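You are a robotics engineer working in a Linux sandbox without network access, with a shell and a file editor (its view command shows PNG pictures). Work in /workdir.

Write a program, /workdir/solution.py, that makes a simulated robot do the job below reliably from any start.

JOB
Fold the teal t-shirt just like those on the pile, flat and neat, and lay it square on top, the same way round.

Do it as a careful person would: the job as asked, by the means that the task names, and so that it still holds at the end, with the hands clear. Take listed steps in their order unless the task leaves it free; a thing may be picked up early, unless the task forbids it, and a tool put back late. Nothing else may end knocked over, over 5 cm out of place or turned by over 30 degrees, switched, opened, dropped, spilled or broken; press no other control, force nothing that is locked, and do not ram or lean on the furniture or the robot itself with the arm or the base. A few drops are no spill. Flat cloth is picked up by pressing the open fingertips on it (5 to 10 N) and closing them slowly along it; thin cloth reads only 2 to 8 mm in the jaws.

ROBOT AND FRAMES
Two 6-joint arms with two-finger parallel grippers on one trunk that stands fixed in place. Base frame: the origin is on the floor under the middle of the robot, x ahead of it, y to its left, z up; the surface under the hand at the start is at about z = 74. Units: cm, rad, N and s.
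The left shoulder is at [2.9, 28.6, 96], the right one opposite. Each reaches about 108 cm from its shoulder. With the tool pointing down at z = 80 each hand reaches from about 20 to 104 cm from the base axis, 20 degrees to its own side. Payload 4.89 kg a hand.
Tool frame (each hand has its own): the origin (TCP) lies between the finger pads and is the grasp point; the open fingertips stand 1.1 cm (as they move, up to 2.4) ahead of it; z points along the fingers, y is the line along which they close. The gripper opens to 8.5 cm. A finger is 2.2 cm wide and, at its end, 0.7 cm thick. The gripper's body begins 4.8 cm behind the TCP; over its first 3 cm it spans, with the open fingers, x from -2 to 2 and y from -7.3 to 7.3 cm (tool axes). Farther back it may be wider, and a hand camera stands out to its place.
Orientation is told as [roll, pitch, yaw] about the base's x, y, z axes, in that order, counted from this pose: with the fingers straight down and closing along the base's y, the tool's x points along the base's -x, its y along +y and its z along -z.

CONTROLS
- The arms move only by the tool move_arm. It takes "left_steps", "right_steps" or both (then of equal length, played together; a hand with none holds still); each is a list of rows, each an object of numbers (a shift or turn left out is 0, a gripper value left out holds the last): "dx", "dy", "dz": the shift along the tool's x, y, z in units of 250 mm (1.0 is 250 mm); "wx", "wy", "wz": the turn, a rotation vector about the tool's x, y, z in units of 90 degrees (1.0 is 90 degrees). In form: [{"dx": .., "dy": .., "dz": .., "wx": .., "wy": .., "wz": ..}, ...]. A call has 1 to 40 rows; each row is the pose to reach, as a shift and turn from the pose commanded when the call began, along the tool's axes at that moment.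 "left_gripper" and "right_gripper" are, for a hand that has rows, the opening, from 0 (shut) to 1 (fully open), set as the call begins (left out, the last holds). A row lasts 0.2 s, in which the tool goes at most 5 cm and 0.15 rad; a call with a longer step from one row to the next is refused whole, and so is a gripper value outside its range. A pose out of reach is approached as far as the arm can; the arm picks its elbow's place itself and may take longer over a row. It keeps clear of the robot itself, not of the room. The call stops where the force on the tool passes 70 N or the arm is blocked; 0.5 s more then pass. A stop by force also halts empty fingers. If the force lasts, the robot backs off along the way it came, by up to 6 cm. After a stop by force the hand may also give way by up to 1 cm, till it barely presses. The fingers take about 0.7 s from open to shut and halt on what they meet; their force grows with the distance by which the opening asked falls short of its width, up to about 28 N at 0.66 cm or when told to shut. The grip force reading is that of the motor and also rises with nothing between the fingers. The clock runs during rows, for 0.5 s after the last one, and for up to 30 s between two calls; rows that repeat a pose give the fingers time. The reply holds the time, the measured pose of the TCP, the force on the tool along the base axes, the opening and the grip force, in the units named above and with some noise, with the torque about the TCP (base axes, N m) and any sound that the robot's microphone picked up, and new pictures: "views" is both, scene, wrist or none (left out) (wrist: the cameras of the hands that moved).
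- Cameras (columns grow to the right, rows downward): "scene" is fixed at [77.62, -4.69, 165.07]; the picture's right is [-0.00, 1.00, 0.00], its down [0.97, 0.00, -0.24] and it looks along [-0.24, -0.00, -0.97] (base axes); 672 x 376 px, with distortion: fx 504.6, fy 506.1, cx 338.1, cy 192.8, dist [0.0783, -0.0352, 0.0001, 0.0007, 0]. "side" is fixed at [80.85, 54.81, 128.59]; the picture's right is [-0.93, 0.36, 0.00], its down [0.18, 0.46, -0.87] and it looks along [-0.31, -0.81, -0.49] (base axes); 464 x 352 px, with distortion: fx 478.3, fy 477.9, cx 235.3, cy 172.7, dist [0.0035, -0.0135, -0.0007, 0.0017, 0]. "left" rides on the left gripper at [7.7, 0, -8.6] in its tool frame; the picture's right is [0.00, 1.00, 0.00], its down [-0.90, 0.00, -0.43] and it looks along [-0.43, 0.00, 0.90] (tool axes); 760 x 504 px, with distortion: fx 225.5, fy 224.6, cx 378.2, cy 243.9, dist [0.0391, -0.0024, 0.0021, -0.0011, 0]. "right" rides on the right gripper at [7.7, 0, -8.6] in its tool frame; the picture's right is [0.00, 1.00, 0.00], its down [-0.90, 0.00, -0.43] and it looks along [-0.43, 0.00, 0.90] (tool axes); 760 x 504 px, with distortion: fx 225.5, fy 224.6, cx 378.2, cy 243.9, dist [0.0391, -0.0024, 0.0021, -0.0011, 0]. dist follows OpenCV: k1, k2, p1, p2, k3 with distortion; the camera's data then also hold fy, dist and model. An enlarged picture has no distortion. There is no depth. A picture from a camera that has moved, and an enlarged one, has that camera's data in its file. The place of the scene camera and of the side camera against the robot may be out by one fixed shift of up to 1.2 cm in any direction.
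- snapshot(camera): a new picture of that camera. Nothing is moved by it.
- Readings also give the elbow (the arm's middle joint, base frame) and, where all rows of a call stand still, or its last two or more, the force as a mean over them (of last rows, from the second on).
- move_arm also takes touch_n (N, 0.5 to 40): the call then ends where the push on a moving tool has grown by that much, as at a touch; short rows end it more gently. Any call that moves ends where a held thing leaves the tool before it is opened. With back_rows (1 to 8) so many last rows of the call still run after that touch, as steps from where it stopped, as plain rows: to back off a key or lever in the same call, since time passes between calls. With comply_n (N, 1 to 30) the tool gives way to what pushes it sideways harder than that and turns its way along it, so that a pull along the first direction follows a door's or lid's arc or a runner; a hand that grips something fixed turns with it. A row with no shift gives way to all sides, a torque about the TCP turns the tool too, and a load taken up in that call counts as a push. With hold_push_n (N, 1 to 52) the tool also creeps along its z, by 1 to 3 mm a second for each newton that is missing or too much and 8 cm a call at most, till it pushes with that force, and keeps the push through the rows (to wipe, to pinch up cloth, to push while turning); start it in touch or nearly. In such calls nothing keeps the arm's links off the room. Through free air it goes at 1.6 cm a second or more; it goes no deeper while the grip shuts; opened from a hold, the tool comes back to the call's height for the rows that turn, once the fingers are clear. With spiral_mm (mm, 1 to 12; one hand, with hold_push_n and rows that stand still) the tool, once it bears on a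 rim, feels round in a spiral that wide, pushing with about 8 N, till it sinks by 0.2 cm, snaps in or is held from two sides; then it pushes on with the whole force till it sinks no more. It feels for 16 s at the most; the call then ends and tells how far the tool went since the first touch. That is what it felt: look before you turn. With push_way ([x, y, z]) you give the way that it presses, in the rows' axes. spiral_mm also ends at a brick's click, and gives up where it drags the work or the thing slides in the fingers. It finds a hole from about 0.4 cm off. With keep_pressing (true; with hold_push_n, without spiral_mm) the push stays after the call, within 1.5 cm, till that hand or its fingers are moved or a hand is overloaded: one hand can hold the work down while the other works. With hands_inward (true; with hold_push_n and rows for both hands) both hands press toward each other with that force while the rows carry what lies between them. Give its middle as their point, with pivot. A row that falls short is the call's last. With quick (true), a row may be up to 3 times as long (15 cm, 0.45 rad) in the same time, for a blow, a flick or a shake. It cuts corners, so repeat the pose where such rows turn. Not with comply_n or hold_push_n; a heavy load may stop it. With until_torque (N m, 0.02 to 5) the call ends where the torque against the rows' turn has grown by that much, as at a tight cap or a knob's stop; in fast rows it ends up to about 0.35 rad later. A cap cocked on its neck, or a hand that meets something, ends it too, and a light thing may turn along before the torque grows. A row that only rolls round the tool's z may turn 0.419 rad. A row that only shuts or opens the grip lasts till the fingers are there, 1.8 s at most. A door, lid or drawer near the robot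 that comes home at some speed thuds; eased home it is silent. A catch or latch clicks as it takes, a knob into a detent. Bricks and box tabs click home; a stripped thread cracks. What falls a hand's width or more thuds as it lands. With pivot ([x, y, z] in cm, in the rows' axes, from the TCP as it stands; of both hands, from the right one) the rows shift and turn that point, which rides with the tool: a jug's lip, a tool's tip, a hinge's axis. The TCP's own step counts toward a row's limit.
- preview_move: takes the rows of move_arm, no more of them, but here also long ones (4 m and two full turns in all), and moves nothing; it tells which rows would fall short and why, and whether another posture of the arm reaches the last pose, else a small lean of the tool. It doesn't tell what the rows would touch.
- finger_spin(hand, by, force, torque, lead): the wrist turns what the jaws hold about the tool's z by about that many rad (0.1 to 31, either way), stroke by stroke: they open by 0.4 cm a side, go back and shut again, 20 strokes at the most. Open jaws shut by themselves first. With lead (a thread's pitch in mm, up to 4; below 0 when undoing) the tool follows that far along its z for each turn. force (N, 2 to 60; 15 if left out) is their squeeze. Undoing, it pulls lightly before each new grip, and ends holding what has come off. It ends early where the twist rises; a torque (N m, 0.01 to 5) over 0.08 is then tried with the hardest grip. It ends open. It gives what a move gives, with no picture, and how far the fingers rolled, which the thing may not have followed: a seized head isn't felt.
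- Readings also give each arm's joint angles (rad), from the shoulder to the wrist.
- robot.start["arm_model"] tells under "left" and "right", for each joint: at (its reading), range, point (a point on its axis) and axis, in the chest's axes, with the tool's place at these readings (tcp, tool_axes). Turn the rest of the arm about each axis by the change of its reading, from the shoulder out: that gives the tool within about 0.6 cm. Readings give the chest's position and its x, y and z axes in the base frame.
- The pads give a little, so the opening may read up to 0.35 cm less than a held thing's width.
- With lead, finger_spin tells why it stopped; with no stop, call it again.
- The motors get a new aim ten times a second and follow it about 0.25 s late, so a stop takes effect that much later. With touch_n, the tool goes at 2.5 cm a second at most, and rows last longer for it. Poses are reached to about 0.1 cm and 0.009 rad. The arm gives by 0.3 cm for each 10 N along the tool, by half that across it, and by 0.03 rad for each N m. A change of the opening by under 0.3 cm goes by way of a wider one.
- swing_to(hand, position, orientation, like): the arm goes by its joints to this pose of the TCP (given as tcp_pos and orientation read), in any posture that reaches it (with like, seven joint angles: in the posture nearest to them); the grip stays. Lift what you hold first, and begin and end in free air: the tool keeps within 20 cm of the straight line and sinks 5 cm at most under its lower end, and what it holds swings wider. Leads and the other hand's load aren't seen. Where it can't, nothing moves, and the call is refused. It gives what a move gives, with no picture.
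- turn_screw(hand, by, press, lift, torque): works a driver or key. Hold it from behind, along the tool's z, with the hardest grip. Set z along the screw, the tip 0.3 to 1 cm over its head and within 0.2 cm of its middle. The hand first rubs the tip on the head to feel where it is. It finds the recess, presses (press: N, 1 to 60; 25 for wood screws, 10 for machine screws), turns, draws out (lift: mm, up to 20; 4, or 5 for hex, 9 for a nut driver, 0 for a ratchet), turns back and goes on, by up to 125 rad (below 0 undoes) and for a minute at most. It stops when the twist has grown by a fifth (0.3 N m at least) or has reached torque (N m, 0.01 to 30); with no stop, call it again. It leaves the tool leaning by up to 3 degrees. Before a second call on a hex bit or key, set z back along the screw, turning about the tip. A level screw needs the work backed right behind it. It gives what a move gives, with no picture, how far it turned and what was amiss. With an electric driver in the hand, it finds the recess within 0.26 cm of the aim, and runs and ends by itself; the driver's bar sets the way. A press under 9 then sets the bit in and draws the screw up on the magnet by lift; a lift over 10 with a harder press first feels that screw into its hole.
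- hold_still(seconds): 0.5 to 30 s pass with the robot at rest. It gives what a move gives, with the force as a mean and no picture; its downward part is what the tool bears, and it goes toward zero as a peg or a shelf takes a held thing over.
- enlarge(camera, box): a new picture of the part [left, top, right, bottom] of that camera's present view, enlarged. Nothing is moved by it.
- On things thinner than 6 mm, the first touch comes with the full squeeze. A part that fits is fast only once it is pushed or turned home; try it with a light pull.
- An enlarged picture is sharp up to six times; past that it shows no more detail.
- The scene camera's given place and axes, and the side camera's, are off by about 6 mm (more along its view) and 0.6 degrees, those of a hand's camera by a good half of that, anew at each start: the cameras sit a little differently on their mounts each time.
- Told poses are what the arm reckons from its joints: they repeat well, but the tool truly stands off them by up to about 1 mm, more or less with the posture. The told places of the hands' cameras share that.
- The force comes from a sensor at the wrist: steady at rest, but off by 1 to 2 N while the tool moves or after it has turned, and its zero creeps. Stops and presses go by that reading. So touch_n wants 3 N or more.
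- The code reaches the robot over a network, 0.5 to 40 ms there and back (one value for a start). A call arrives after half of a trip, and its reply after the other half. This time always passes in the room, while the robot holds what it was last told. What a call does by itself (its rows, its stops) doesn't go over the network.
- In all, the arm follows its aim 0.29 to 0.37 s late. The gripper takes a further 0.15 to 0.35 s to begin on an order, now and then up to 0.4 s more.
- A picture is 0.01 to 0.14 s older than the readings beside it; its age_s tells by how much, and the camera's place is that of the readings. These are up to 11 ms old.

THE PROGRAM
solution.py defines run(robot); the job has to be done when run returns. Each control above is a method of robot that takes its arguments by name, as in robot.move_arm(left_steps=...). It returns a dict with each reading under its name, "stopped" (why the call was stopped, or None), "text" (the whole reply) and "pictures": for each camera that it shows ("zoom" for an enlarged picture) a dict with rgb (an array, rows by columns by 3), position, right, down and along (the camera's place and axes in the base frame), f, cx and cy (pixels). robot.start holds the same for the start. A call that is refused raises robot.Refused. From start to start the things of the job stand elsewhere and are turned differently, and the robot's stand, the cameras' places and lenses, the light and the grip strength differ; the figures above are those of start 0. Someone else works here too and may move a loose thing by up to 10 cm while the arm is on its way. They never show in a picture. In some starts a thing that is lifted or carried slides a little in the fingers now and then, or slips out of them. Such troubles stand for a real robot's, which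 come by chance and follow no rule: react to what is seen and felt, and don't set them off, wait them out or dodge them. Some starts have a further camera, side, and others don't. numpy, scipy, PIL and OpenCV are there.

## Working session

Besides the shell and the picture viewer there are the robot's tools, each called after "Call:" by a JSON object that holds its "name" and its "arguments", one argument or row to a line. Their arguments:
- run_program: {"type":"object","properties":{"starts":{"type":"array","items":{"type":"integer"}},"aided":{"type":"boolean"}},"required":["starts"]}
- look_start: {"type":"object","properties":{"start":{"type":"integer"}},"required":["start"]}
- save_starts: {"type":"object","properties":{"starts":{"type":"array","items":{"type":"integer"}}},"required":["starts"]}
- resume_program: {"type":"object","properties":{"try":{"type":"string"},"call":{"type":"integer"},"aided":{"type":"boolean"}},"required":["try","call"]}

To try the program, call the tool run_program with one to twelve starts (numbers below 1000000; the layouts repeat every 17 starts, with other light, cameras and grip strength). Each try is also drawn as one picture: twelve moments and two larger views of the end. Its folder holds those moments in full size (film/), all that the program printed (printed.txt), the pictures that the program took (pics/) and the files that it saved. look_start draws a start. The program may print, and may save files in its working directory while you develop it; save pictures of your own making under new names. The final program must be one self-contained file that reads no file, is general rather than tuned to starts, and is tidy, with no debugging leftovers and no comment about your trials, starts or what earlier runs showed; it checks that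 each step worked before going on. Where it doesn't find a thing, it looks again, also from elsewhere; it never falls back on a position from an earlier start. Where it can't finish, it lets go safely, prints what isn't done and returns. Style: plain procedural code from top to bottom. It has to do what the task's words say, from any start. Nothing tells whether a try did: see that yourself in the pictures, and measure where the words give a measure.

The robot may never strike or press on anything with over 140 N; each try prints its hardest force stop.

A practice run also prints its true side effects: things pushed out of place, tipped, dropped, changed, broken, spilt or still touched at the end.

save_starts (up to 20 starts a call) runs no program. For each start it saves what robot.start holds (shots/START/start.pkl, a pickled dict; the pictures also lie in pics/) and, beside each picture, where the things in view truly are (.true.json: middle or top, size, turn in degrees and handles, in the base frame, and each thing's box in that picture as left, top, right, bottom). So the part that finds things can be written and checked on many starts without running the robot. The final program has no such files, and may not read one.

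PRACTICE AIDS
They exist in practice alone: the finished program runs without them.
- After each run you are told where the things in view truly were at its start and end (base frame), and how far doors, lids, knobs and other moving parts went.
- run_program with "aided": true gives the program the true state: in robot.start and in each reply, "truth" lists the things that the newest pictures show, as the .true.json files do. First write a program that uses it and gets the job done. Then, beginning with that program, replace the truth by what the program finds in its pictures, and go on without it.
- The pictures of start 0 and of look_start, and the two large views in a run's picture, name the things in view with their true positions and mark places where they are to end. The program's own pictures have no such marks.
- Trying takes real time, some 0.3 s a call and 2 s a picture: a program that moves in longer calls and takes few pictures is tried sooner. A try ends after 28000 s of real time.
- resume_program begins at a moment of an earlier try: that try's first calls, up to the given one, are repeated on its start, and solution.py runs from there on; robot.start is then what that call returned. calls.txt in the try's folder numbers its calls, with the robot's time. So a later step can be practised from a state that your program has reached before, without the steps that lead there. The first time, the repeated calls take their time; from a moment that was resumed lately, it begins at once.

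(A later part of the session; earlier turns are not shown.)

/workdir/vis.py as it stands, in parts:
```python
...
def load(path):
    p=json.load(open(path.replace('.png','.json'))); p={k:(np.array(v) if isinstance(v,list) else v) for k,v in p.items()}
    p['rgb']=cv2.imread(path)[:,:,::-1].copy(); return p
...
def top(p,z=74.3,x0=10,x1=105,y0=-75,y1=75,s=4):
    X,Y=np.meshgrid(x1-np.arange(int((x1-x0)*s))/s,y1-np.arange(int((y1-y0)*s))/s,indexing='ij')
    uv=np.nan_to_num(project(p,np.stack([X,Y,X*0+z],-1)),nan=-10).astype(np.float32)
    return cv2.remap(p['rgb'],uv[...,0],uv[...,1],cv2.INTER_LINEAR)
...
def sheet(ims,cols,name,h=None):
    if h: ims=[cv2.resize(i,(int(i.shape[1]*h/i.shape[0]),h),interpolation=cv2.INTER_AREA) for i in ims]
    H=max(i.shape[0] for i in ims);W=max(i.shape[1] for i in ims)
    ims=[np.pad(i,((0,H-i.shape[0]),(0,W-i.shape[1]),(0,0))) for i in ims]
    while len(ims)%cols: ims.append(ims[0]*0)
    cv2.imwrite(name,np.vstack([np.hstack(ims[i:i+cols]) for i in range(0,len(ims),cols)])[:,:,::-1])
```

Call:
{"name": "run_program", "arguments": {
  "starts": [0,1,2,3,4,5,6,7],
  "aided": true
}}

```text
start 0: the program ran to its end; ended at 48 s after 16 calls; force stops 0; side effects: none; picture: runs/004_start0/film.png
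truly, at the start (base frame, cm): teal t-shirt middle [74.3, -4.2, 76.2], its own corners (two of the hem, then the upper outer ends) [[79.4, -3.5, 74.5], [77.6, -4.4, 74.2], [70.5, 1.5, 74.1], [82.7, -12.0, 74.1]], the middle of its top edge [69.5, -8.6, 74.2], 23% lying open; shirt basket middle [75.5, -49.2, 77.0], turned -93.0 degrees; folded teal t-shirt middle [74.4, 35.5, 77.1], turned -89.0 degrees; folded teal t-shirt middle [75.4, 35.9, 75.0], turned -91.0 degrees
truly, at the end (base frame, cm): teal t-shirt middle [33.9, -2.9, 75.1], its own corners (two of the hem, then the upper outer ends) [[46.9, -24.6, 74.2], [56.0, 5.2, 74.7], [29.3, 18.4, 74.1], [29.8, -18.4, 75.4]], the middle of its top edge [29.6, 4.9, 75.7], 62% lying open; folded teal t-shirt middle [74.4, 35.5, 77.1], turned -89.0 degrees
TRUE [74.3, -4.2, 76.2] [[79.4, -3.5, 74.5], [77.6, -4.4, 74.2], [70.5, 1.5, 74.1], [82.7, -12.0, 74.1]] [69.5, -8.6, 74.2] 0.23
k 0
t=2.0 real 2  [] ('left', [45.01, 39.97, 110.02], [0.2, 0.1, 0.0], 8.52, 0.0)
t=4.9 real 6  [] ('right', [81.96, -9.84, 77.36], [1.1, -0.4, 0.3], 5.93, 0.0)
t=6.4 real 12  [] ('right', [82.01, -9.8, 76.32], [0.4, 0.5, 1.8], 5.93, 0.4)
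t=12.6 real 74  [] ('right', [82.06, -9.8, 76.61], [-0.8, 1.3, 6.9], 0.79, 14.3)
t=17.5 real 63  [] ('right', [37.86, 20.08, 119.52], [1.3, -0.3, -1.1], 0.77, 14.8)
t=21.8 real 66  [] ('right', [37.89, -23.9, 79.47], [0.9, 0.3, 1.4], 0.77, 14.4)
t=24.0 real 56  [] ('left', [36.01, 14.02, 97.96], [-0.1, 0.9, -0.3], 8.52, 0.1)
TRUE [33.5, -8.5, 76.0] [[39.9, -3.6, 76.9], [24.7, 9.7, 74.2], [35.8, 8.7, 74.2], [38.8, -24.3, 76.8]] [36.6, -6.2, 76.8] 0.31
t=27.3 real 61  [] ('left', [35.52, 6.58, 77.34], [-0.5, -3.5, -2.6], 5.11, 0.1)
t=28.9 real 27  [] ('left', [35.58, 6.53, 76.37], [-0.1, -3.5, 3.9], 5.21, 1.2)
t=31.8 real 54  [] ('left', [35.56, 6.49, 76.79], [0.4, -4.6, 8.2], 0.6, 17.1)
t=35.3 real 61  [] ('left', [60.34, 14.82, 116.38], [0.0, -0.4, -0.4], 0.53, 27.8) ('right', [59.74, -14.99, 116.58], [1.3, -0.1, -0.9], 0.79, 15.0)
t=37.1 real 32 stopped in row 1 (right hand): the force on the tool changed [] ('left', [60.29, 16.83, 116.45], [0.6, -1.5, -0.2], 0.53, 28.0) ('right', [59.75, -17.04, 116.58], [-0.3, 2.6, 0.0], 0.79, 15.5)
TRUE [57.4, -2.5, 107.3] [[53.3, -21.7, 93.5], [58.1, 5.9, 84.6], [61.6, 17.1, 113.6], [60.6, -17.4, 114.0]] [59.6, 4.8, 112.7] 0.17
t=42.7 real 81  [] ('left', [30.13, 16.33, 77.94], [0.8, -0.9, 0.7], 0.53, 27.5) ('right', [30.08, -16.53, 77.92], [0.0, 1.6, 2.0], 0.79, 15.0)
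t=45.2 real 20  [] ('left', [30.13, 16.33, 77.94], [0.5, 0.4, 0.8], 4.32, 0.0) ('right', [30.08, -16.53, 77.92], [-0.4, 0.8, 0.8], 4.27, 0.0)
t=47.7 real 11  [] ('left', [47.98, 17.08, 107.99], [0.3, 0.5, -0.5], 8.52, 0.0) ('right', [47.99, -17.02, 107.91], [-0.3, 0.9, 0.0], 8.52, 0.1)
TRUE [33.9, -2.9, 75.1] [[46.9, -24.6, 74.2], [56.0, 5.2, 74.7], [29.3, 18.4, 74.1], [29.8, -18.4, 75.4]] [29.6, 4.9, 75.7] 0.62

start 1: the program ran to its end; ended at 44 s after 16 calls; force stops 0; side effects: none; picture: runs/004_start1/film.png
truly, at the start (base frame, cm): teal t-shirt middle [69.3, 5.8, 76.2], its own corners (two of the hem, then the upper outer ends) [[74.4, 6.5, 74.5], [72.6, 5.6, 74.2], [65.5, 11.5, 74.1], [77.7, -2.0, 74.1]], the middle of its top edge [64.5, 1.4, 74.2], 23% lying open; shirt basket middle [72.2, -39.6, 77.0], turned -80.0 degrees; folded teal t-shirt middle [80.0, 44.5, 77.1], turned -68.0 degrees; folded teal t-shirt middle [80.8, 45.3, 75.0], turned -71.0 degrees
truly, at the end (base frame, cm): teal t-shirt middle [36.2, -4.2, 74.8], its own corners (two of the hem, then the upper outer ends) [[40.9, -4.2, 75.1], [29.7, 19.9, 74.8], [57.7, 4.8, 74.2], [26.0, -19.3, 74.3]], the middle of its top edge [45.3, -17.7, 74.2], 59% lying open
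TRUE [69.3, 5.8, 76.2] [[74.4, 6.5, 74.5], [72.6, 5.6, 74.2], [65.5, 11.5, 74.1], [77.7, -2.0, 74.1]] [64.5, 1.4, 74.2] 0.23
k 1
t=1.6 real 1  [] ('left', [44.99, 39.94, 110.04], [-0.3, 0.5, -0.6], 8.52, 0.0)
t=4.3 real 6  [] ('right', [76.98, 0.26, 77.34], [-0.4, 0.1, 0.8], 5.92, 0.1)
t=5.8 real 12  [] ('right', [77.01, 0.24, 76.27], [-0.1, 0.4, 1.4], 5.92, 0.2)
t=8.4 real 31  [] ('right', [77.07, 0.28, 76.69], [-0.4, 1.7, 7.2], 0.72, 18.9)
t=12.9 real 55  [] ('right', [38.08, 20.04, 119.65], [-0.4, 0.1, -0.6], 0.72, 17.9)
t=17.2 real 55  [] ('right', [37.89, -24.09, 79.8], [-0.4, 0.9, 0.3], 0.72, 18.4)
t=19.3 real 30  [] ('left', [35.99, 14.03, 98.02], [-1.2, 0.3, -1.0], 8.52, 0.0)
TRUE [33.7, -8.4, 75.9] [[40.9, -5.3, 75.2], [25.2, 7.7, 74.2], [38.9, 10.5, 75.5], [38.5, -24.4, 77.2]] [37.2, -4.3, 76.4] 0.3
t=22.2 real 77  [] ('left', [26.23, 5.73, 77.35], [1.1, 0.3, 0.1], 5.12, 0.0)
t=23.7 real 32  [] ('left', [26.19, 5.76, 76.51], [0.3, 0.4, 0.4], 5.12, 0.3)
t=29.8 real 124  [] ('left', [26.17, 5.72, 76.67], [0.1, -0.3, 7.1], 0.56, 6.7)
t=33.3 real 49  [] ('left', [59.75, 15.01, 116.99], [-0.1, -0.4, 0.0], 0.52, 6.3) ('right', [60.04, -14.96, 116.65], [-0.4, 0.3, -0.2], 0.72, 18.4)
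t=35.6 real 32 stopped in row 1 (right hand): the force on the tool changed [] ('left', [59.82, 17.98, 116.98], [0.0, -1.5, 0.0], 0.44, 31.0) ('right', [60.03, -17.98, 116.67], [0.9, 2.3, -0.5], 0.76, 18.5)
TRUE [59.8, -3.2, 107.0] [[61.6, -1.9, 103.7], [57.8, 18.7, 114.7], [61.9, 7.9, 87.1], [60.7, -18.3, 114.1]] [61.2, -13.2, 96.1] 0.14
t=40.1 real 58  [] ('left', [30.13, 17.38, 77.95], [-0.1, -0.6, 0.2], 0.4, 31.2) ('right', [29.99, -17.63, 78.09], [0.9, 1.2, 0.4], 0.72, 19.0)
t=41.6 real 16  [] ('left', [30.14, 17.39, 77.94], [0.3, 1.0, 0.5], 4.2, 0.1) ('right', [29.98, -17.65, 78.1], [0.2, 0.0, -0.2], 4.24, 0.0)
t=44.1 real 15  [] ('left', [47.95, 16.98, 107.96], [-0.8, 0.5, -0.8], 8.52, 0.0) ('right', [47.99, -17.07, 108.03], [0.4, -0.1, 0.8], 8.52, 0.0)
TRUE [36.2, -4.2, 74.8] [[40.9, -4.2, 75.1], [29.7, 19.9, 74.8], [57.7, 4.8, 74.2], [26.0, -19.3, 74.3]] [45.3, -17.7, 74.2] 0.59

start 2: the program ran to its end; ended at 44 s after 16 calls; force stops 0; side effects: none; picture: runs/004_start2/film.png
truly, at the start (base frame, cm): teal t-shirt middle [69.3, 0.8, 76.2], its own corners (two of the hem, then the upper outer ends) [[74.4, 1.5, 74.5], [72.6, 0.6, 74.2], [65.5, 6.5, 74.1], [77.7, -7.0, 74.1]], the middle of its top edge [64.5, -3.6, 74.2], 23% lying open; folded teal t-shirt middle [61.9, 40.0, 77.1], turned -78.0 degrees; folded teal t-shirt middle [63.0, 41.2, 75.0], turned -81.0 degrees; shirt basket middle [74.1, -41.8, 77.0], turned -86.0 degrees
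truly, at the end (base frame, cm): teal t-shirt middle [35.3, -2.1, 74.8], its own corners (two of the hem, then the upper outer ends) [[52.2, -20.9, 74.2], [56.5, 9.8, 74.9], [32.1, 20.5, 75.2], [29.8, -20.6, 74.2]], the middle of its top edge [34.1, 2.7, 74.6], 68% lying open; folded teal t-shirt middle [61.9, 40.0, 77.1], turned -78.0 degrees; folded teal t-shirt middle [63.0, 41.2, 75.0], turned -81.0 degrees
TRUE [69.3, 0.8, 76.2] [[74.4, 1.5, 74.5], [72.6, 0.6, 74.2], [65.5, 6.5, 74.1], [77.7, -7.0, 74.1]] [64.5, -3.6, 74.2] 0.23
k 2
t=1.8 real 2  [] ('left', [45.04, 39.94, 109.97], [-0.2, -0.2, 0.0], 8.52, 0.1)
t=4.7 real 6  [] ('right', [76.94, -4.72, 77.28], [0.0, 0.0, 0.8], 5.92, 0.1)
t=6.2 real 12  [] ('right', [76.98, -4.78, 76.27], [0.1, -0.3, 2.7], 5.92, 0.3)
t=9.4 real 34  [] ('right', [77.04, -4.69, 76.73], [0.6, 0.8, 7.1], 0.64, 14.4)
t=14.2 real 56  [] ('right', [37.84, 20.12, 119.37], [0.1, -3.5, 1.6], 0.6, 12.9)
t=18.5 real 56  [] ('right', [37.9, -24.05, 79.58], [0.5, -2.6, 1.9], 0.6, 12.8)
t=20.6 real 27  [] ('left', [35.93, 13.99, 97.99], [0.5, 0.7, -1.3], 8.52, 0.0)
TRUE [35.3, -3.5, 75.6] [[42.8, 1.4, 77.3], [24.2, 15.3, 74.2], [36.9, 16.2, 74.7], [37.7, -24.7, 77.0]] [43.1, -2.2, 75.0] 0.38
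t=23.9 real 81  [] ('left', [36.7, 14.05, 77.38], [1.1, 3.1, -3.6], 5.12, 0.0)
t=25.4 real 27  [] ('left', [36.74, 14.05, 76.27], [0.4, 2.9, 3.5], 5.2, 1.2)
t=28.5 real 66  [] ('left', [36.89, 13.96, 76.62], [2.6, 1.5, 7.1], 0.48, 20.7)
t=32.1 real 72  [] ('left', [59.95, 15.01, 116.53], [0.0, -0.7, -1.1], 0.48, 20.7) ('right', [59.83, -14.9, 116.55], [0.4, -0.4, -0.5], 0.6, 13.4)
t=35.0 real 46 stopped in row 2 (right hand): the force on the tool changed [] ('left', [59.85, 19.55, 116.62], [0.0, -1.8, 0.1], 0.48, 20.8) ('right', [59.84, -19.49, 116.61], [0.1, 2.6, -0.1], 0.6, 12.6)
TRUE [58.2, -1.8, 106.9] [[60.9, -19.7, 89.2], [57.2, 10.2, 85.9], [62.7, 19.4, 115.2], [60.6, -19.9, 114.1]] [59.9, 2.8, 109.3] 0.14
t=39.5 real 66  [] ('left', [30.16, 19.09, 77.91], [0.5, -1.5, 0.5], 0.48, 21.0) ('right', [30.03, -19.1, 77.94], [-0.4, 1.7, 0.4], 0.6, 12.1)
t=41.0 real 16  [] ('left', [30.16, 19.09, 77.91], [0.4, -0.2, 0.8], 4.28, 0.2) ('right', [30.03, -19.1, 77.94], [-0.6, -0.1, 1.0], 4.28, 0.0)
t=43.5 real 16  [] ('left', [48.07, 17.04, 107.95], [0.0, 0.6, -0.8], 8.52, 0.0) ('right', [48.0, -17.06, 107.95], [-0.9, 0.5, 0.2], 8.52, 0.0)
TRUE [35.3, -2.1, 74.8] [[52.2, -20.9, 74.2], [56.5, 9.8, 74.9], [32.1, 20.5, 75.2], [29.8, -20.6, 74.2]] [34.1, 2.7, 74.6] 0.68

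start 3: the program ran to its end; ended at 47 s after 16 calls; force stops 0; side effects: none; picture: runs/004_start3/film.png
truly, at the start (base frame, cm): teal t-shirt middle [69.3, -4.2, 76.2], its own corners (two of the hem, then the upper outer ends) [[74.4, -3.5, 74.5], [72.6, -4.4, 74.2], [65.5, 1.5, 74.1], [77.7, -12.0, 74.1]], the middle of its top edge [64.5, -8.6, 74.2], 23% lying open; shirt basket middle [77.4, -48.0, 77.0], turned -110.0 degrees; folded teal t-shirt middle [72.1, 29.9, 77.1], turned -121.0 degrees; folded teal t-shirt middle [73.0, 30.2, 75.0], turned -124.0 degrees
truly, at the end (base frame, cm): teal t-shirt middle [35.6, -4.2, 74.8], its own corners (two of the hem, then the upper outer ends) [[42.9, -4.9, 76.2], [30.1, 18.9, 75.7], [54.1, 7.1, 74.1], [27.0, -20.3, 74.3]], the middle of its top edge [46.6, -16.7, 74.3], 56% lying open; folded teal t-shirt middle [72.1, 29.9, 77.1], turned -121.0 degrees; folded teal t-shirt middle [73.0, 30.2, 75.0], turned -124.0 degrees
TRUE [69.3, -4.2, 76.2] [[74.4, -3.5, 74.5], [72.6, -4.4, 74.2], [65.5, 1.5, 74.1], [77.7, -12.0, 74.1]] [64.5, -8.6, 74.2] 0.23
k 3
t=1.9 real 1  [] ('left', [44.94, 39.98, 109.99], [0.5, 0.9, 0.4], 8.53, 0.0)
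t=4.6 real 5  [] ('right', [77.01, -9.84, 77.33], [0.0, 0.2, 0.2], 5.92, 0.1)
t=6.0 real 11  [] ('right', [77.03, -9.83, 76.41], [-0.4, 0.3, 1.7], 5.92, 0.4)
t=12.0 real 70  [] ('right', [77.06, -9.77, 76.71], [0.2, 1.4, 8.5], 0.75, 16.2)
t=16.6 real 60  [] ('right', [38.12, 20.41, 119.47], [-0.3, 1.1, -1.1], 0.68, 13.2)
t=20.8 real 87  [] ('right', [37.88, -23.9, 79.78], [-0.7, 2.1, -0.1], 0.68, 13.4)
t=22.7 real 34  [] ('left', [35.98, 13.95, 97.94], [-0.7, 1.2, 0.4], 8.53, 0.0)
TRUE [36.6, -4.9, 75.7] [[41.7, -7.5, 74.7], [44.2, 14.2, 74.2], [31.4, 14.7, 74.1], [37.7, -24.5, 77.2]] [40.8, -5.7, 74.2] 0.43
t=25.5 real 47  [] ('left', [43.32, 12.09, 77.33], [0.2, 0.9, -1.3], 5.13, 0.0)
t=26.9 real 22  [] ('left', [43.33, 12.08, 76.34], [-0.3, 1.1, 2.2], 5.13, 0.2)
t=32.9 real 83  [] ('left', [43.48, 12.07, 76.62], [1.1, 0.7, 7.0], 0.61, 7.2)
t=36.1 real 45  [] ('left', [60.1, 14.83, 116.62], [-0.5, 0.3, -0.4], 0.51, 3.8) ('right', [59.99, -14.71, 116.75], [-0.1, -0.3, -0.1], 0.68, 13.0)
t=38.5 real 30 stopped in row 1 (right hand): the force on the tool changed [] ('left', [60.01, 18.38, 116.6], [0.3, -1.6, 0.0], 0.51, 4.2) ('right', [60.03, -18.27, 116.71], [-0.5, 1.5, -0.4], 0.68, 13.3)
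TRUE [57.8, -3.5, 105.7] [[59.6, -3.8, 99.9], [61.5, 18.3, 115.0], [55.9, 7.2, 85.4], [60.7, -18.6, 114.1]] [59.5, -15.0, 94.5] 0.13
t=42.9 real 54  [] ('left', [30.16, 18.06, 77.97], [1.1, -0.9, 0.5], 0.51, 4.1) ('right', [30.03, -17.92, 77.98], [0.8, 1.0, 0.5], 0.68, 12.5)
t=44.3 real 13  [] ('left', [30.18, 18.06, 77.97], [1.0, -0.3, 0.0], 4.22, 0.0) ('right', [30.05, -17.93, 77.98], [-0.1, 0.3, 0.0], 4.28, 0.1)
t=46.8 real 12  [] ('left', [48.06, 17.13, 108.0], [0.3, 0.2, 0.3], 8.53, 0.1) ('right', [47.94, -17.11, 108.01], [-0.9, 0.3, 0.1], 8.53, 0.2)
TRUE [35.6, -4.2, 74.8] [[42.9, -4.9, 76.2], [30.1, 18.9, 75.7], [54.1, 7.1, 74.1], [27.0, -20.3, 74.3]] [46.6, -16.7, 74.3] 0.56

start 4: the program ran to its end; ended at 43 s after 16 calls; force stops 0; side effects: none; picture: runs/004_start4/film.png
truly, at the start (base frame, cm): teal t-shirt middle [74.3, 5.8, 76.2], its own corners (two of the hem, then the upper outer ends) [[79.4, 6.5, 74.5], [77.6, 5.6, 74.2], [70.5, 11.5, 74.1], [82.7, -2.0, 74.1]], the middle of its top edge [69.5, 1.4, 74.2], 23% lying open; folded teal t-shirt middle [76.2, 45.7, 77.1], turned -98.0 degrees; folded teal t-shirt middle [77.2, 45.3, 75.0], turned -100.0 degrees
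truly, at the end (base frame, cm): teal t-shirt middle [35.8, -3.3, 75.1], its own corners (two of the hem, then the upper outer ends) [[48.7, -20.4, 74.2], [54.4, 10.0, 74.6], [30.5, 18.6, 74.9], [30.4, -18.3, 76.3]], the middle of its top edge [32.5, 1.2, 74.2], 60% lying open
TRUE [74.3, 5.8, 76.2] [[79.4, 6.5, 74.5], [77.6, 5.6, 74.2], [70.5, 11.5, 74.1], [82.7, -2.0, 74.1]] [69.5, 1.4, 74.2] 0.23
k 4
t=1.9 real 2  [] ('left', [44.99, 39.97, 109.98], [0.3, 0.4, -0.6], 8.52, 0.1)
t=4.7 real 5  [] ('right', [81.98, 0.21, 77.36], [0.3, 0.2, 0.5], 6.04, 0.0)
t=6.1 real 10  [] ('right', [81.97, 0.24, 76.31], [0.2, 0.1, 2.1], 6.04, 0.3)
t=9.0 real 33  [] ('right', [82.06, 0.28, 76.76], [-0.1, 2.5, 7.2], 0.56, 28.2)
t=13.6 real 54  [] ('right', [37.9, 20.05, 119.45], [1.1, -0.1, -3.4], 0.56, 27.1)
t=17.9 real 58  [] ('right', [37.96, -24.12, 79.57], [0.6, 0.9, -2.4], 0.56, 26.9)
t=19.9 real 36  [] ('left', [35.95, 13.98, 98.0], [0.6, -0.2, 0.0], 8.52, 0.0)
TRUE [38.8, -8.9, 75.8] [[33.2, -8.8, 74.2], [43.0, 7.1, 74.1], [38.4, 9.3, 74.2], [38.4, -23.3, 77.0]] [32.9, -7.9, 75.9] 0.32
t=23.3 real 72  [] ('left', [38.4, 7.1, 77.28], [1.6, -1.8, -5.2], 5.12, 0.2)
t=25.6 real 49  [] ('left', [38.48, 7.07, 76.33], [-0.7, -3.2, 11.3], 5.12, 3.2)
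t=28.8 real 69  [] ('left', [38.5, 7.04, 76.76], [1.6, -2.8, -0.2], 0.36, 39.4)
t=32.5 real 53  [] ('left', [59.93, 15.24, 116.41], [0.1, 0.2, -0.2], 0.33, 38.8) ('right', [59.92, -14.96, 116.6], [-0.1, 0.3, -0.4], 0.52, 26.5)
t=34.4 real 30 stopped in row 1 (right hand): the force on the tool changed [] ('left', [59.92, 17.67, 116.43], [0.4, -2.1, -0.3], 0.36, 38.0) ('right', [59.88, -17.36, 116.63], [0.5, 2.3, 0.1], 0.56, 26.7)
TRUE [59.8, -1.6, 107.0] [[56.3, -16.7, 89.8], [62.9, 12.2, 89.4], [58.0, 17.7, 115.2], [60.7, -17.5, 114.0]] [55.9, 1.2, 103.4] 0.17
t=38.9 real 62  [] ('left', [30.0, 17.4, 77.99], [0.2, -1.6, 0.6], 0.36, 38.7) ('right', [30.26, -16.95, 77.92], [1.3, 1.9, 2.6], 0.56, 26.6)
t=40.3 real 19  [] ('left', [30.02, 17.4, 77.99], [0.3, 0.2, 0.4], 4.24, 0.0) ('right', [30.27, -16.96, 77.81], [0.7, 0.4, 0.5], 4.24, 0.0)
t=42.9 real 21  [] ('left', [48.0, 17.06, 107.97], [-0.5, -0.1, -0.4], 8.52, 0.1) ('right', [48.16, -17.03, 107.89], [0.4, 0.5, -0.6], 8.52, 0.1)
TRUE [35.8, -3.3, 75.1] [[48.7, -20.4, 74.2], [54.4, 10.0, 74.6], [30.5, 18.6, 74.9], [30.4, -18.3, 76.3]] [32.5, 1.2, 74.2] 0.6

start 5: the program ran to its end; ended at 42 s after 16 calls; force stops 0; side effects: none; picture: runs/004_start5/film.png
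truly, at the start (base frame, cm): teal t-shirt middle [69.3, 5.8, 76.2], its own corners (two of the hem, then the upper outer ends) [[74.4, 6.5, 74.5], [72.6, 5.6, 74.2], [65.5, 11.5, 74.1], [77.7, -2.0, 74.1]], the middle of its top edge [64.5, 1.4, 74.2], 23% lying open; folded teal t-shirt middle [68.2, 44.6, 77.1], turned -87.0 degrees; folded teal t-shirt middle [69.3, 45.2, 75.0], turned -89.0 degrees
truly, at the end (base frame, cm): teal t-shirt middle [30.7, 3.7, 75.5], its own corners (two of the hem, then the upper outer ends) [[45.7, -4.9, 74.2], [33.4, 13.6, 75.3], [37.8, 16.6, 74.8], [31.3, -13.9, 74.5]], the middle of its top edge [31.9, 4.7, 74.2], 34% lying open
TRUE [69.3, 5.8, 76.2] [[74.4, 6.5, 74.5], [72.6, 5.6, 74.2], [65.5, 11.5, 74.1], [77.7, -2.0, 74.1]] [64.5, 1.4, 74.2] 0.23
k 5
t=1.6 real 1  [] ('left', [44.92, 39.99, 110.01], [0.2, -0.6, -0.1], 8.53, 0.0)
t=4.5 real 7  [] ('right', [77.01, 0.18, 77.35], [-0.4, -0.2, -0.1], 5.91, 0.0)
t=6.0 real 13  [] ('right', [77.03, 0.18, 76.2], [-1.0, -0.3, 2.0], 5.97, 0.7)
t=9.3 real 35  [] ('right', [77.1, 0.27, 76.66], [-0.4, 2.0, 7.2], 0.73, 12.6)
t=13.8 real 55  [] ('right', [37.87, 20.23, 119.51], [-2.1, 2.5, -1.1], 0.65, 11.0)
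t=18.2 real 58  [] ('right', [37.9, -24.0, 79.81], [-1.9, 2.9, -0.7], 0.65, 11.1)
t=20.3 real 28  [] ('left', [35.95, 13.97, 98.0], [-0.2, -0.7, -0.6], 8.53, 0.2)
TRUE [38.4, -9.5, 75.9] [[29.4, -7.5, 74.8], [42.5, 3.2, 74.1], [40.4, 9.3, 74.1], [38.3, -23.2, 77.1]] [34.5, -8.6, 76.0] 0.28
t=23.4 real 79  [] ('left', [41.8, 1.08, 77.37], [-2.8, -4.3, 2.0], 5.16, 0.0)
t=24.9 real 33  [] ('left', [41.8, 1.06, 77.08], [-2.9, -3.7, 2.5], 5.16, 0.9)
t=27.7 real 89  [] ('left', [41.82, 1.06, 77.34], [-4.0, -5.4, 7.1], 1.11, 22.9)
t=31.0 real 69  [] ('left', [59.96, 14.54, 116.89], [-0.3, -10.1, -0.8], 1.0, 20.4) ('right', [59.8, -14.49, 116.82], [-0.7, 10.2, -0.2], 0.59, 11.1)
t=32.1 real 29 stopped in row 1 (right hand): the force on the tool changed [] ('left', [60.02, 14.77, 116.99], [1.0, -8.4, -1.3], 1.0, 19.3) ('right', [59.85, -14.45, 116.92], [-0.4, 8.3, 0.2], 0.59, 10.3)
TRUE [58.5, 3.3, 111.1] [[56.8, -2.9, 93.8], [62.4, 14.4, 113.4], [65.7, 14.3, 110.2], [60.6, -14.7, 114.3]] [54.7, 4.8, 105.9] 0.17
t=36.7 real 94  [] ('left', [30.14, 14.44, 78.23], [3.3, -9.5, 4.1], 1.0, 19.8) ('right', [30.37, -14.81, 77.87], [0.1, 9.1, 2.3], 0.57, 22.9)
t=39.3 real 32  [] ('left', [30.34, 14.26, 78.42], [0.5, -0.3, 0.4], 4.24, 0.1) ('right', [30.47, -14.56, 77.88], [0.2, 0.1, 0.2], 4.24, 0.0)
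t=41.8 real 13  [] ('left', [47.96, 17.23, 107.85], [0.8, 0.0, -0.6], 8.53, 0.0) ('right', [48.09, -17.56, 107.81], [0.5, -0.1, 0.5], 8.48, 0.1)
TRUE [30.7, 3.7, 75.5] [[45.7, -4.9, 74.2], [33.4, 13.6, 75.3], [37.8, 16.6, 74.8], [31.3, -13.9, 74.5]] [31.9, 4.7, 74.2] 0.34

start 6: the program ran to its end; ended at 22 s after 7 calls; force stops 0; side effects: tee is still touched; picture: runs/004_start6/film.png
truly, at the start (base frame, cm): teal t-shirt middle [69.3, 5.8, 76.2], its own corners (two of the hem, then the upper outer ends) [[74.4, 6.5, 74.5], [72.6, 5.6, 74.2], [65.5, 11.5, 74.1], [77.7, -2.0, 74.1]], the middle of its top edge [64.5, 1.4, 74.2], 23% lying open; folded teal t-shirt middle [63.2, 35.1, 77.1], turned -81.0 degrees; folded teal t-shirt middle [64.3, 36.3, 75.0], turned -83.0 degrees; shirt basket middle [74.6, -36.7, 77.0], turned -66.0 degrees
truly, at the end (base frame, cm): teal t-shirt middle [41.7, -8.2, 76.1], its own corners (two of the hem, then the upper outer ends) [[39.2, 6.4, 74.1], [34.9, 12.1, 74.7], [40.0, 1.3, 77.4], [39.1, -7.6, 77.1]], the middle of its top edge [38.5, -22.9, 76.0], 27% lying open; shirt basket middle [74.6, -36.7, 77.0], turned -66.0 degrees; folded teal t-shirt middle [63.2, 35.1, 77.1], turned -81.0 degrees; folded teal t-shirt middle [64.3, 36.3, 75.0], turned -83.0 degrees
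TRUE [69.3, 5.8, 76.2] [[74.4, 6.5, 74.5], [72.6, 5.6, 74.2], [65.5, 11.5, 74.1], [77.7, -2.0, 74.1]] [64.5, 1.4, 74.2] 0.23
k 6
t=1.6 real 2  [] ('left', [44.95, 39.99, 109.96], [0.5, -0.3, -0.2], 8.52, 0.2)
t=4.5 real 5  [] ('right', [60.04, 3.51, 77.33], [-0.7, -0.8, -0.4], 4.27, 0.2)
t=6.0 real 11  [] ('right', [60.06, 3.47, 76.39], [0.0, -0.2, 5.3], 4.37, 0.6)
t=12.1 real 51  [] ('right', [60.08, 3.5, 76.57], [1.5, -0.6, 5.5], 0.43, 4.3)
t=15.9 real 37  [] ('right', [38.09, 19.9, 115.77], [0.0, -0.1, -0.7], 0.41, 3.4)
t=20.0 real 45  [] ('right', [37.98, -24.03, 79.74], [0.3, 0.4, -0.6], 0.43, 4.4)
t=22.1 real 26  [] ('left', [35.93, 14.02, 98.03], [0.7, -0.4, -1.1], 8.52, 0.0)
TRUE [41.7, -8.2, 76.1] [[39.2, 6.4, 74.1], [34.9, 12.1, 74.7], [40.0, 1.3, 77.4], [39.1, -7.6, 77.1]] [38.5, -22.9, 76.0] 0.27

start 7: the program ran to its end; ended at 22 s after 7 calls; force stops 0; side effects: tee is still touched; picture: runs/004_start7/film.png
truly, at the start (base frame, cm): teal t-shirt middle [74.3, 5.8, 76.2], its own corners (two of the hem, then the upper outer ends) [[79.4, 6.5, 74.5], [77.6, 5.6, 74.2], [70.5, 11.5, 74.1], [82.7, -2.0, 74.1]], the middle of its top edge [69.5, 1.4, 74.2], 23% lying open; folded teal t-shirt middle [66.6, 40.9, 77.1], turned -114.0 degrees; folded teal t-shirt middle [67.5, 41.3, 75.0], turned -117.0 degrees; shirt basket middle [74.9, -41.3, 77.0], turned -82.0 degrees
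truly, at the end (base frame, cm): teal t-shirt middle [41.5, -8.3, 75.9], its own corners (two of the hem, then the upper outer ends) [[39.2, 7.3, 74.2], [36.4, 12.7, 74.8], [39.7, 0.6, 77.7], [38.4, -8.4, 77.1]], the middle of its top edge [39.2, -23.5, 76.5], 28% lying open; shirt basket middle [74.9, -41.3, 77.0], turned -82.0 degrees
TRUE [74.3, 5.8, 76.2] [[79.4, 6.5, 74.5], [77.6, 5.6, 74.2], [70.5, 11.5, 74.1], [82.7, -2.0, 74.1]] [69.5, 1.4, 74.2] 0.23
k 7
t=1.4 real 1  [] ('left', [44.95, 40.02, 110.0], [0.1, -0.8, 0.4], 8.52, 0.0)
t=4.0 real 5  [] ('right', [64.99, 3.5, 77.34], [0.4, 0.0, 0.3], 4.28, 0.1)
t=5.4 real 10  [] ('right', [65.04, 3.52, 76.35], [-0.4, 0.0, 3.6], 4.32, 0.8)
t=11.4 real 60  [] ('right', [65.12, 3.41, 76.55], [0.5, -1.4, 9.2], 0.68, 3.2)
t=15.4 real 37  [] ('right', [38.25, 19.94, 115.95], [0.4, -0.3, -0.4], 0.32, 23.9)
t=19.4 real 44  [] ('right', [37.98, -23.99, 79.84], [0.5, 0.6, 0.6], 0.32, 23.6)
t=21.5 real 27  [] ('left', [35.99, 14.0, 98.02], [1.0, -1.7, 0.3], 8.52, 0.0)
TRUE [41.5, -8.3, 75.9] [[39.2, 7.3, 74.2], [36.4, 12.7, 74.8], [39.7, 0.6, 77.7], [38.4, -8.4, 77.1]] [39.2, -23.5, 76.5] 0.28
```

```bash
cd /workdir; python3 -c "
from vis import *
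import glob
ims=[]
for s in range(6):
    fs=sorted(glob.glob(f'runs/004_start{s}/pics/*.png'))
    L=[f for f in fs if 'left' in f]; Rr=[f for f in fs if 'right' in f]; Sd=[f for f in fs if 'side' in f][-1]; Sc=[f for f in fs if 'scene' in f]
    kw=dict(x0=15,x1=70,y0=-35,y1=35,s=6)
    ims+=[top(load(L[1]),**kw),load(Sd)['rgb'],top(load(L[-1]),**kw),top(load(Sc[-1]),**kw)]
sheet(ims,4,'tmp/a.png',h=330)
"
```

```text
(no output)
```

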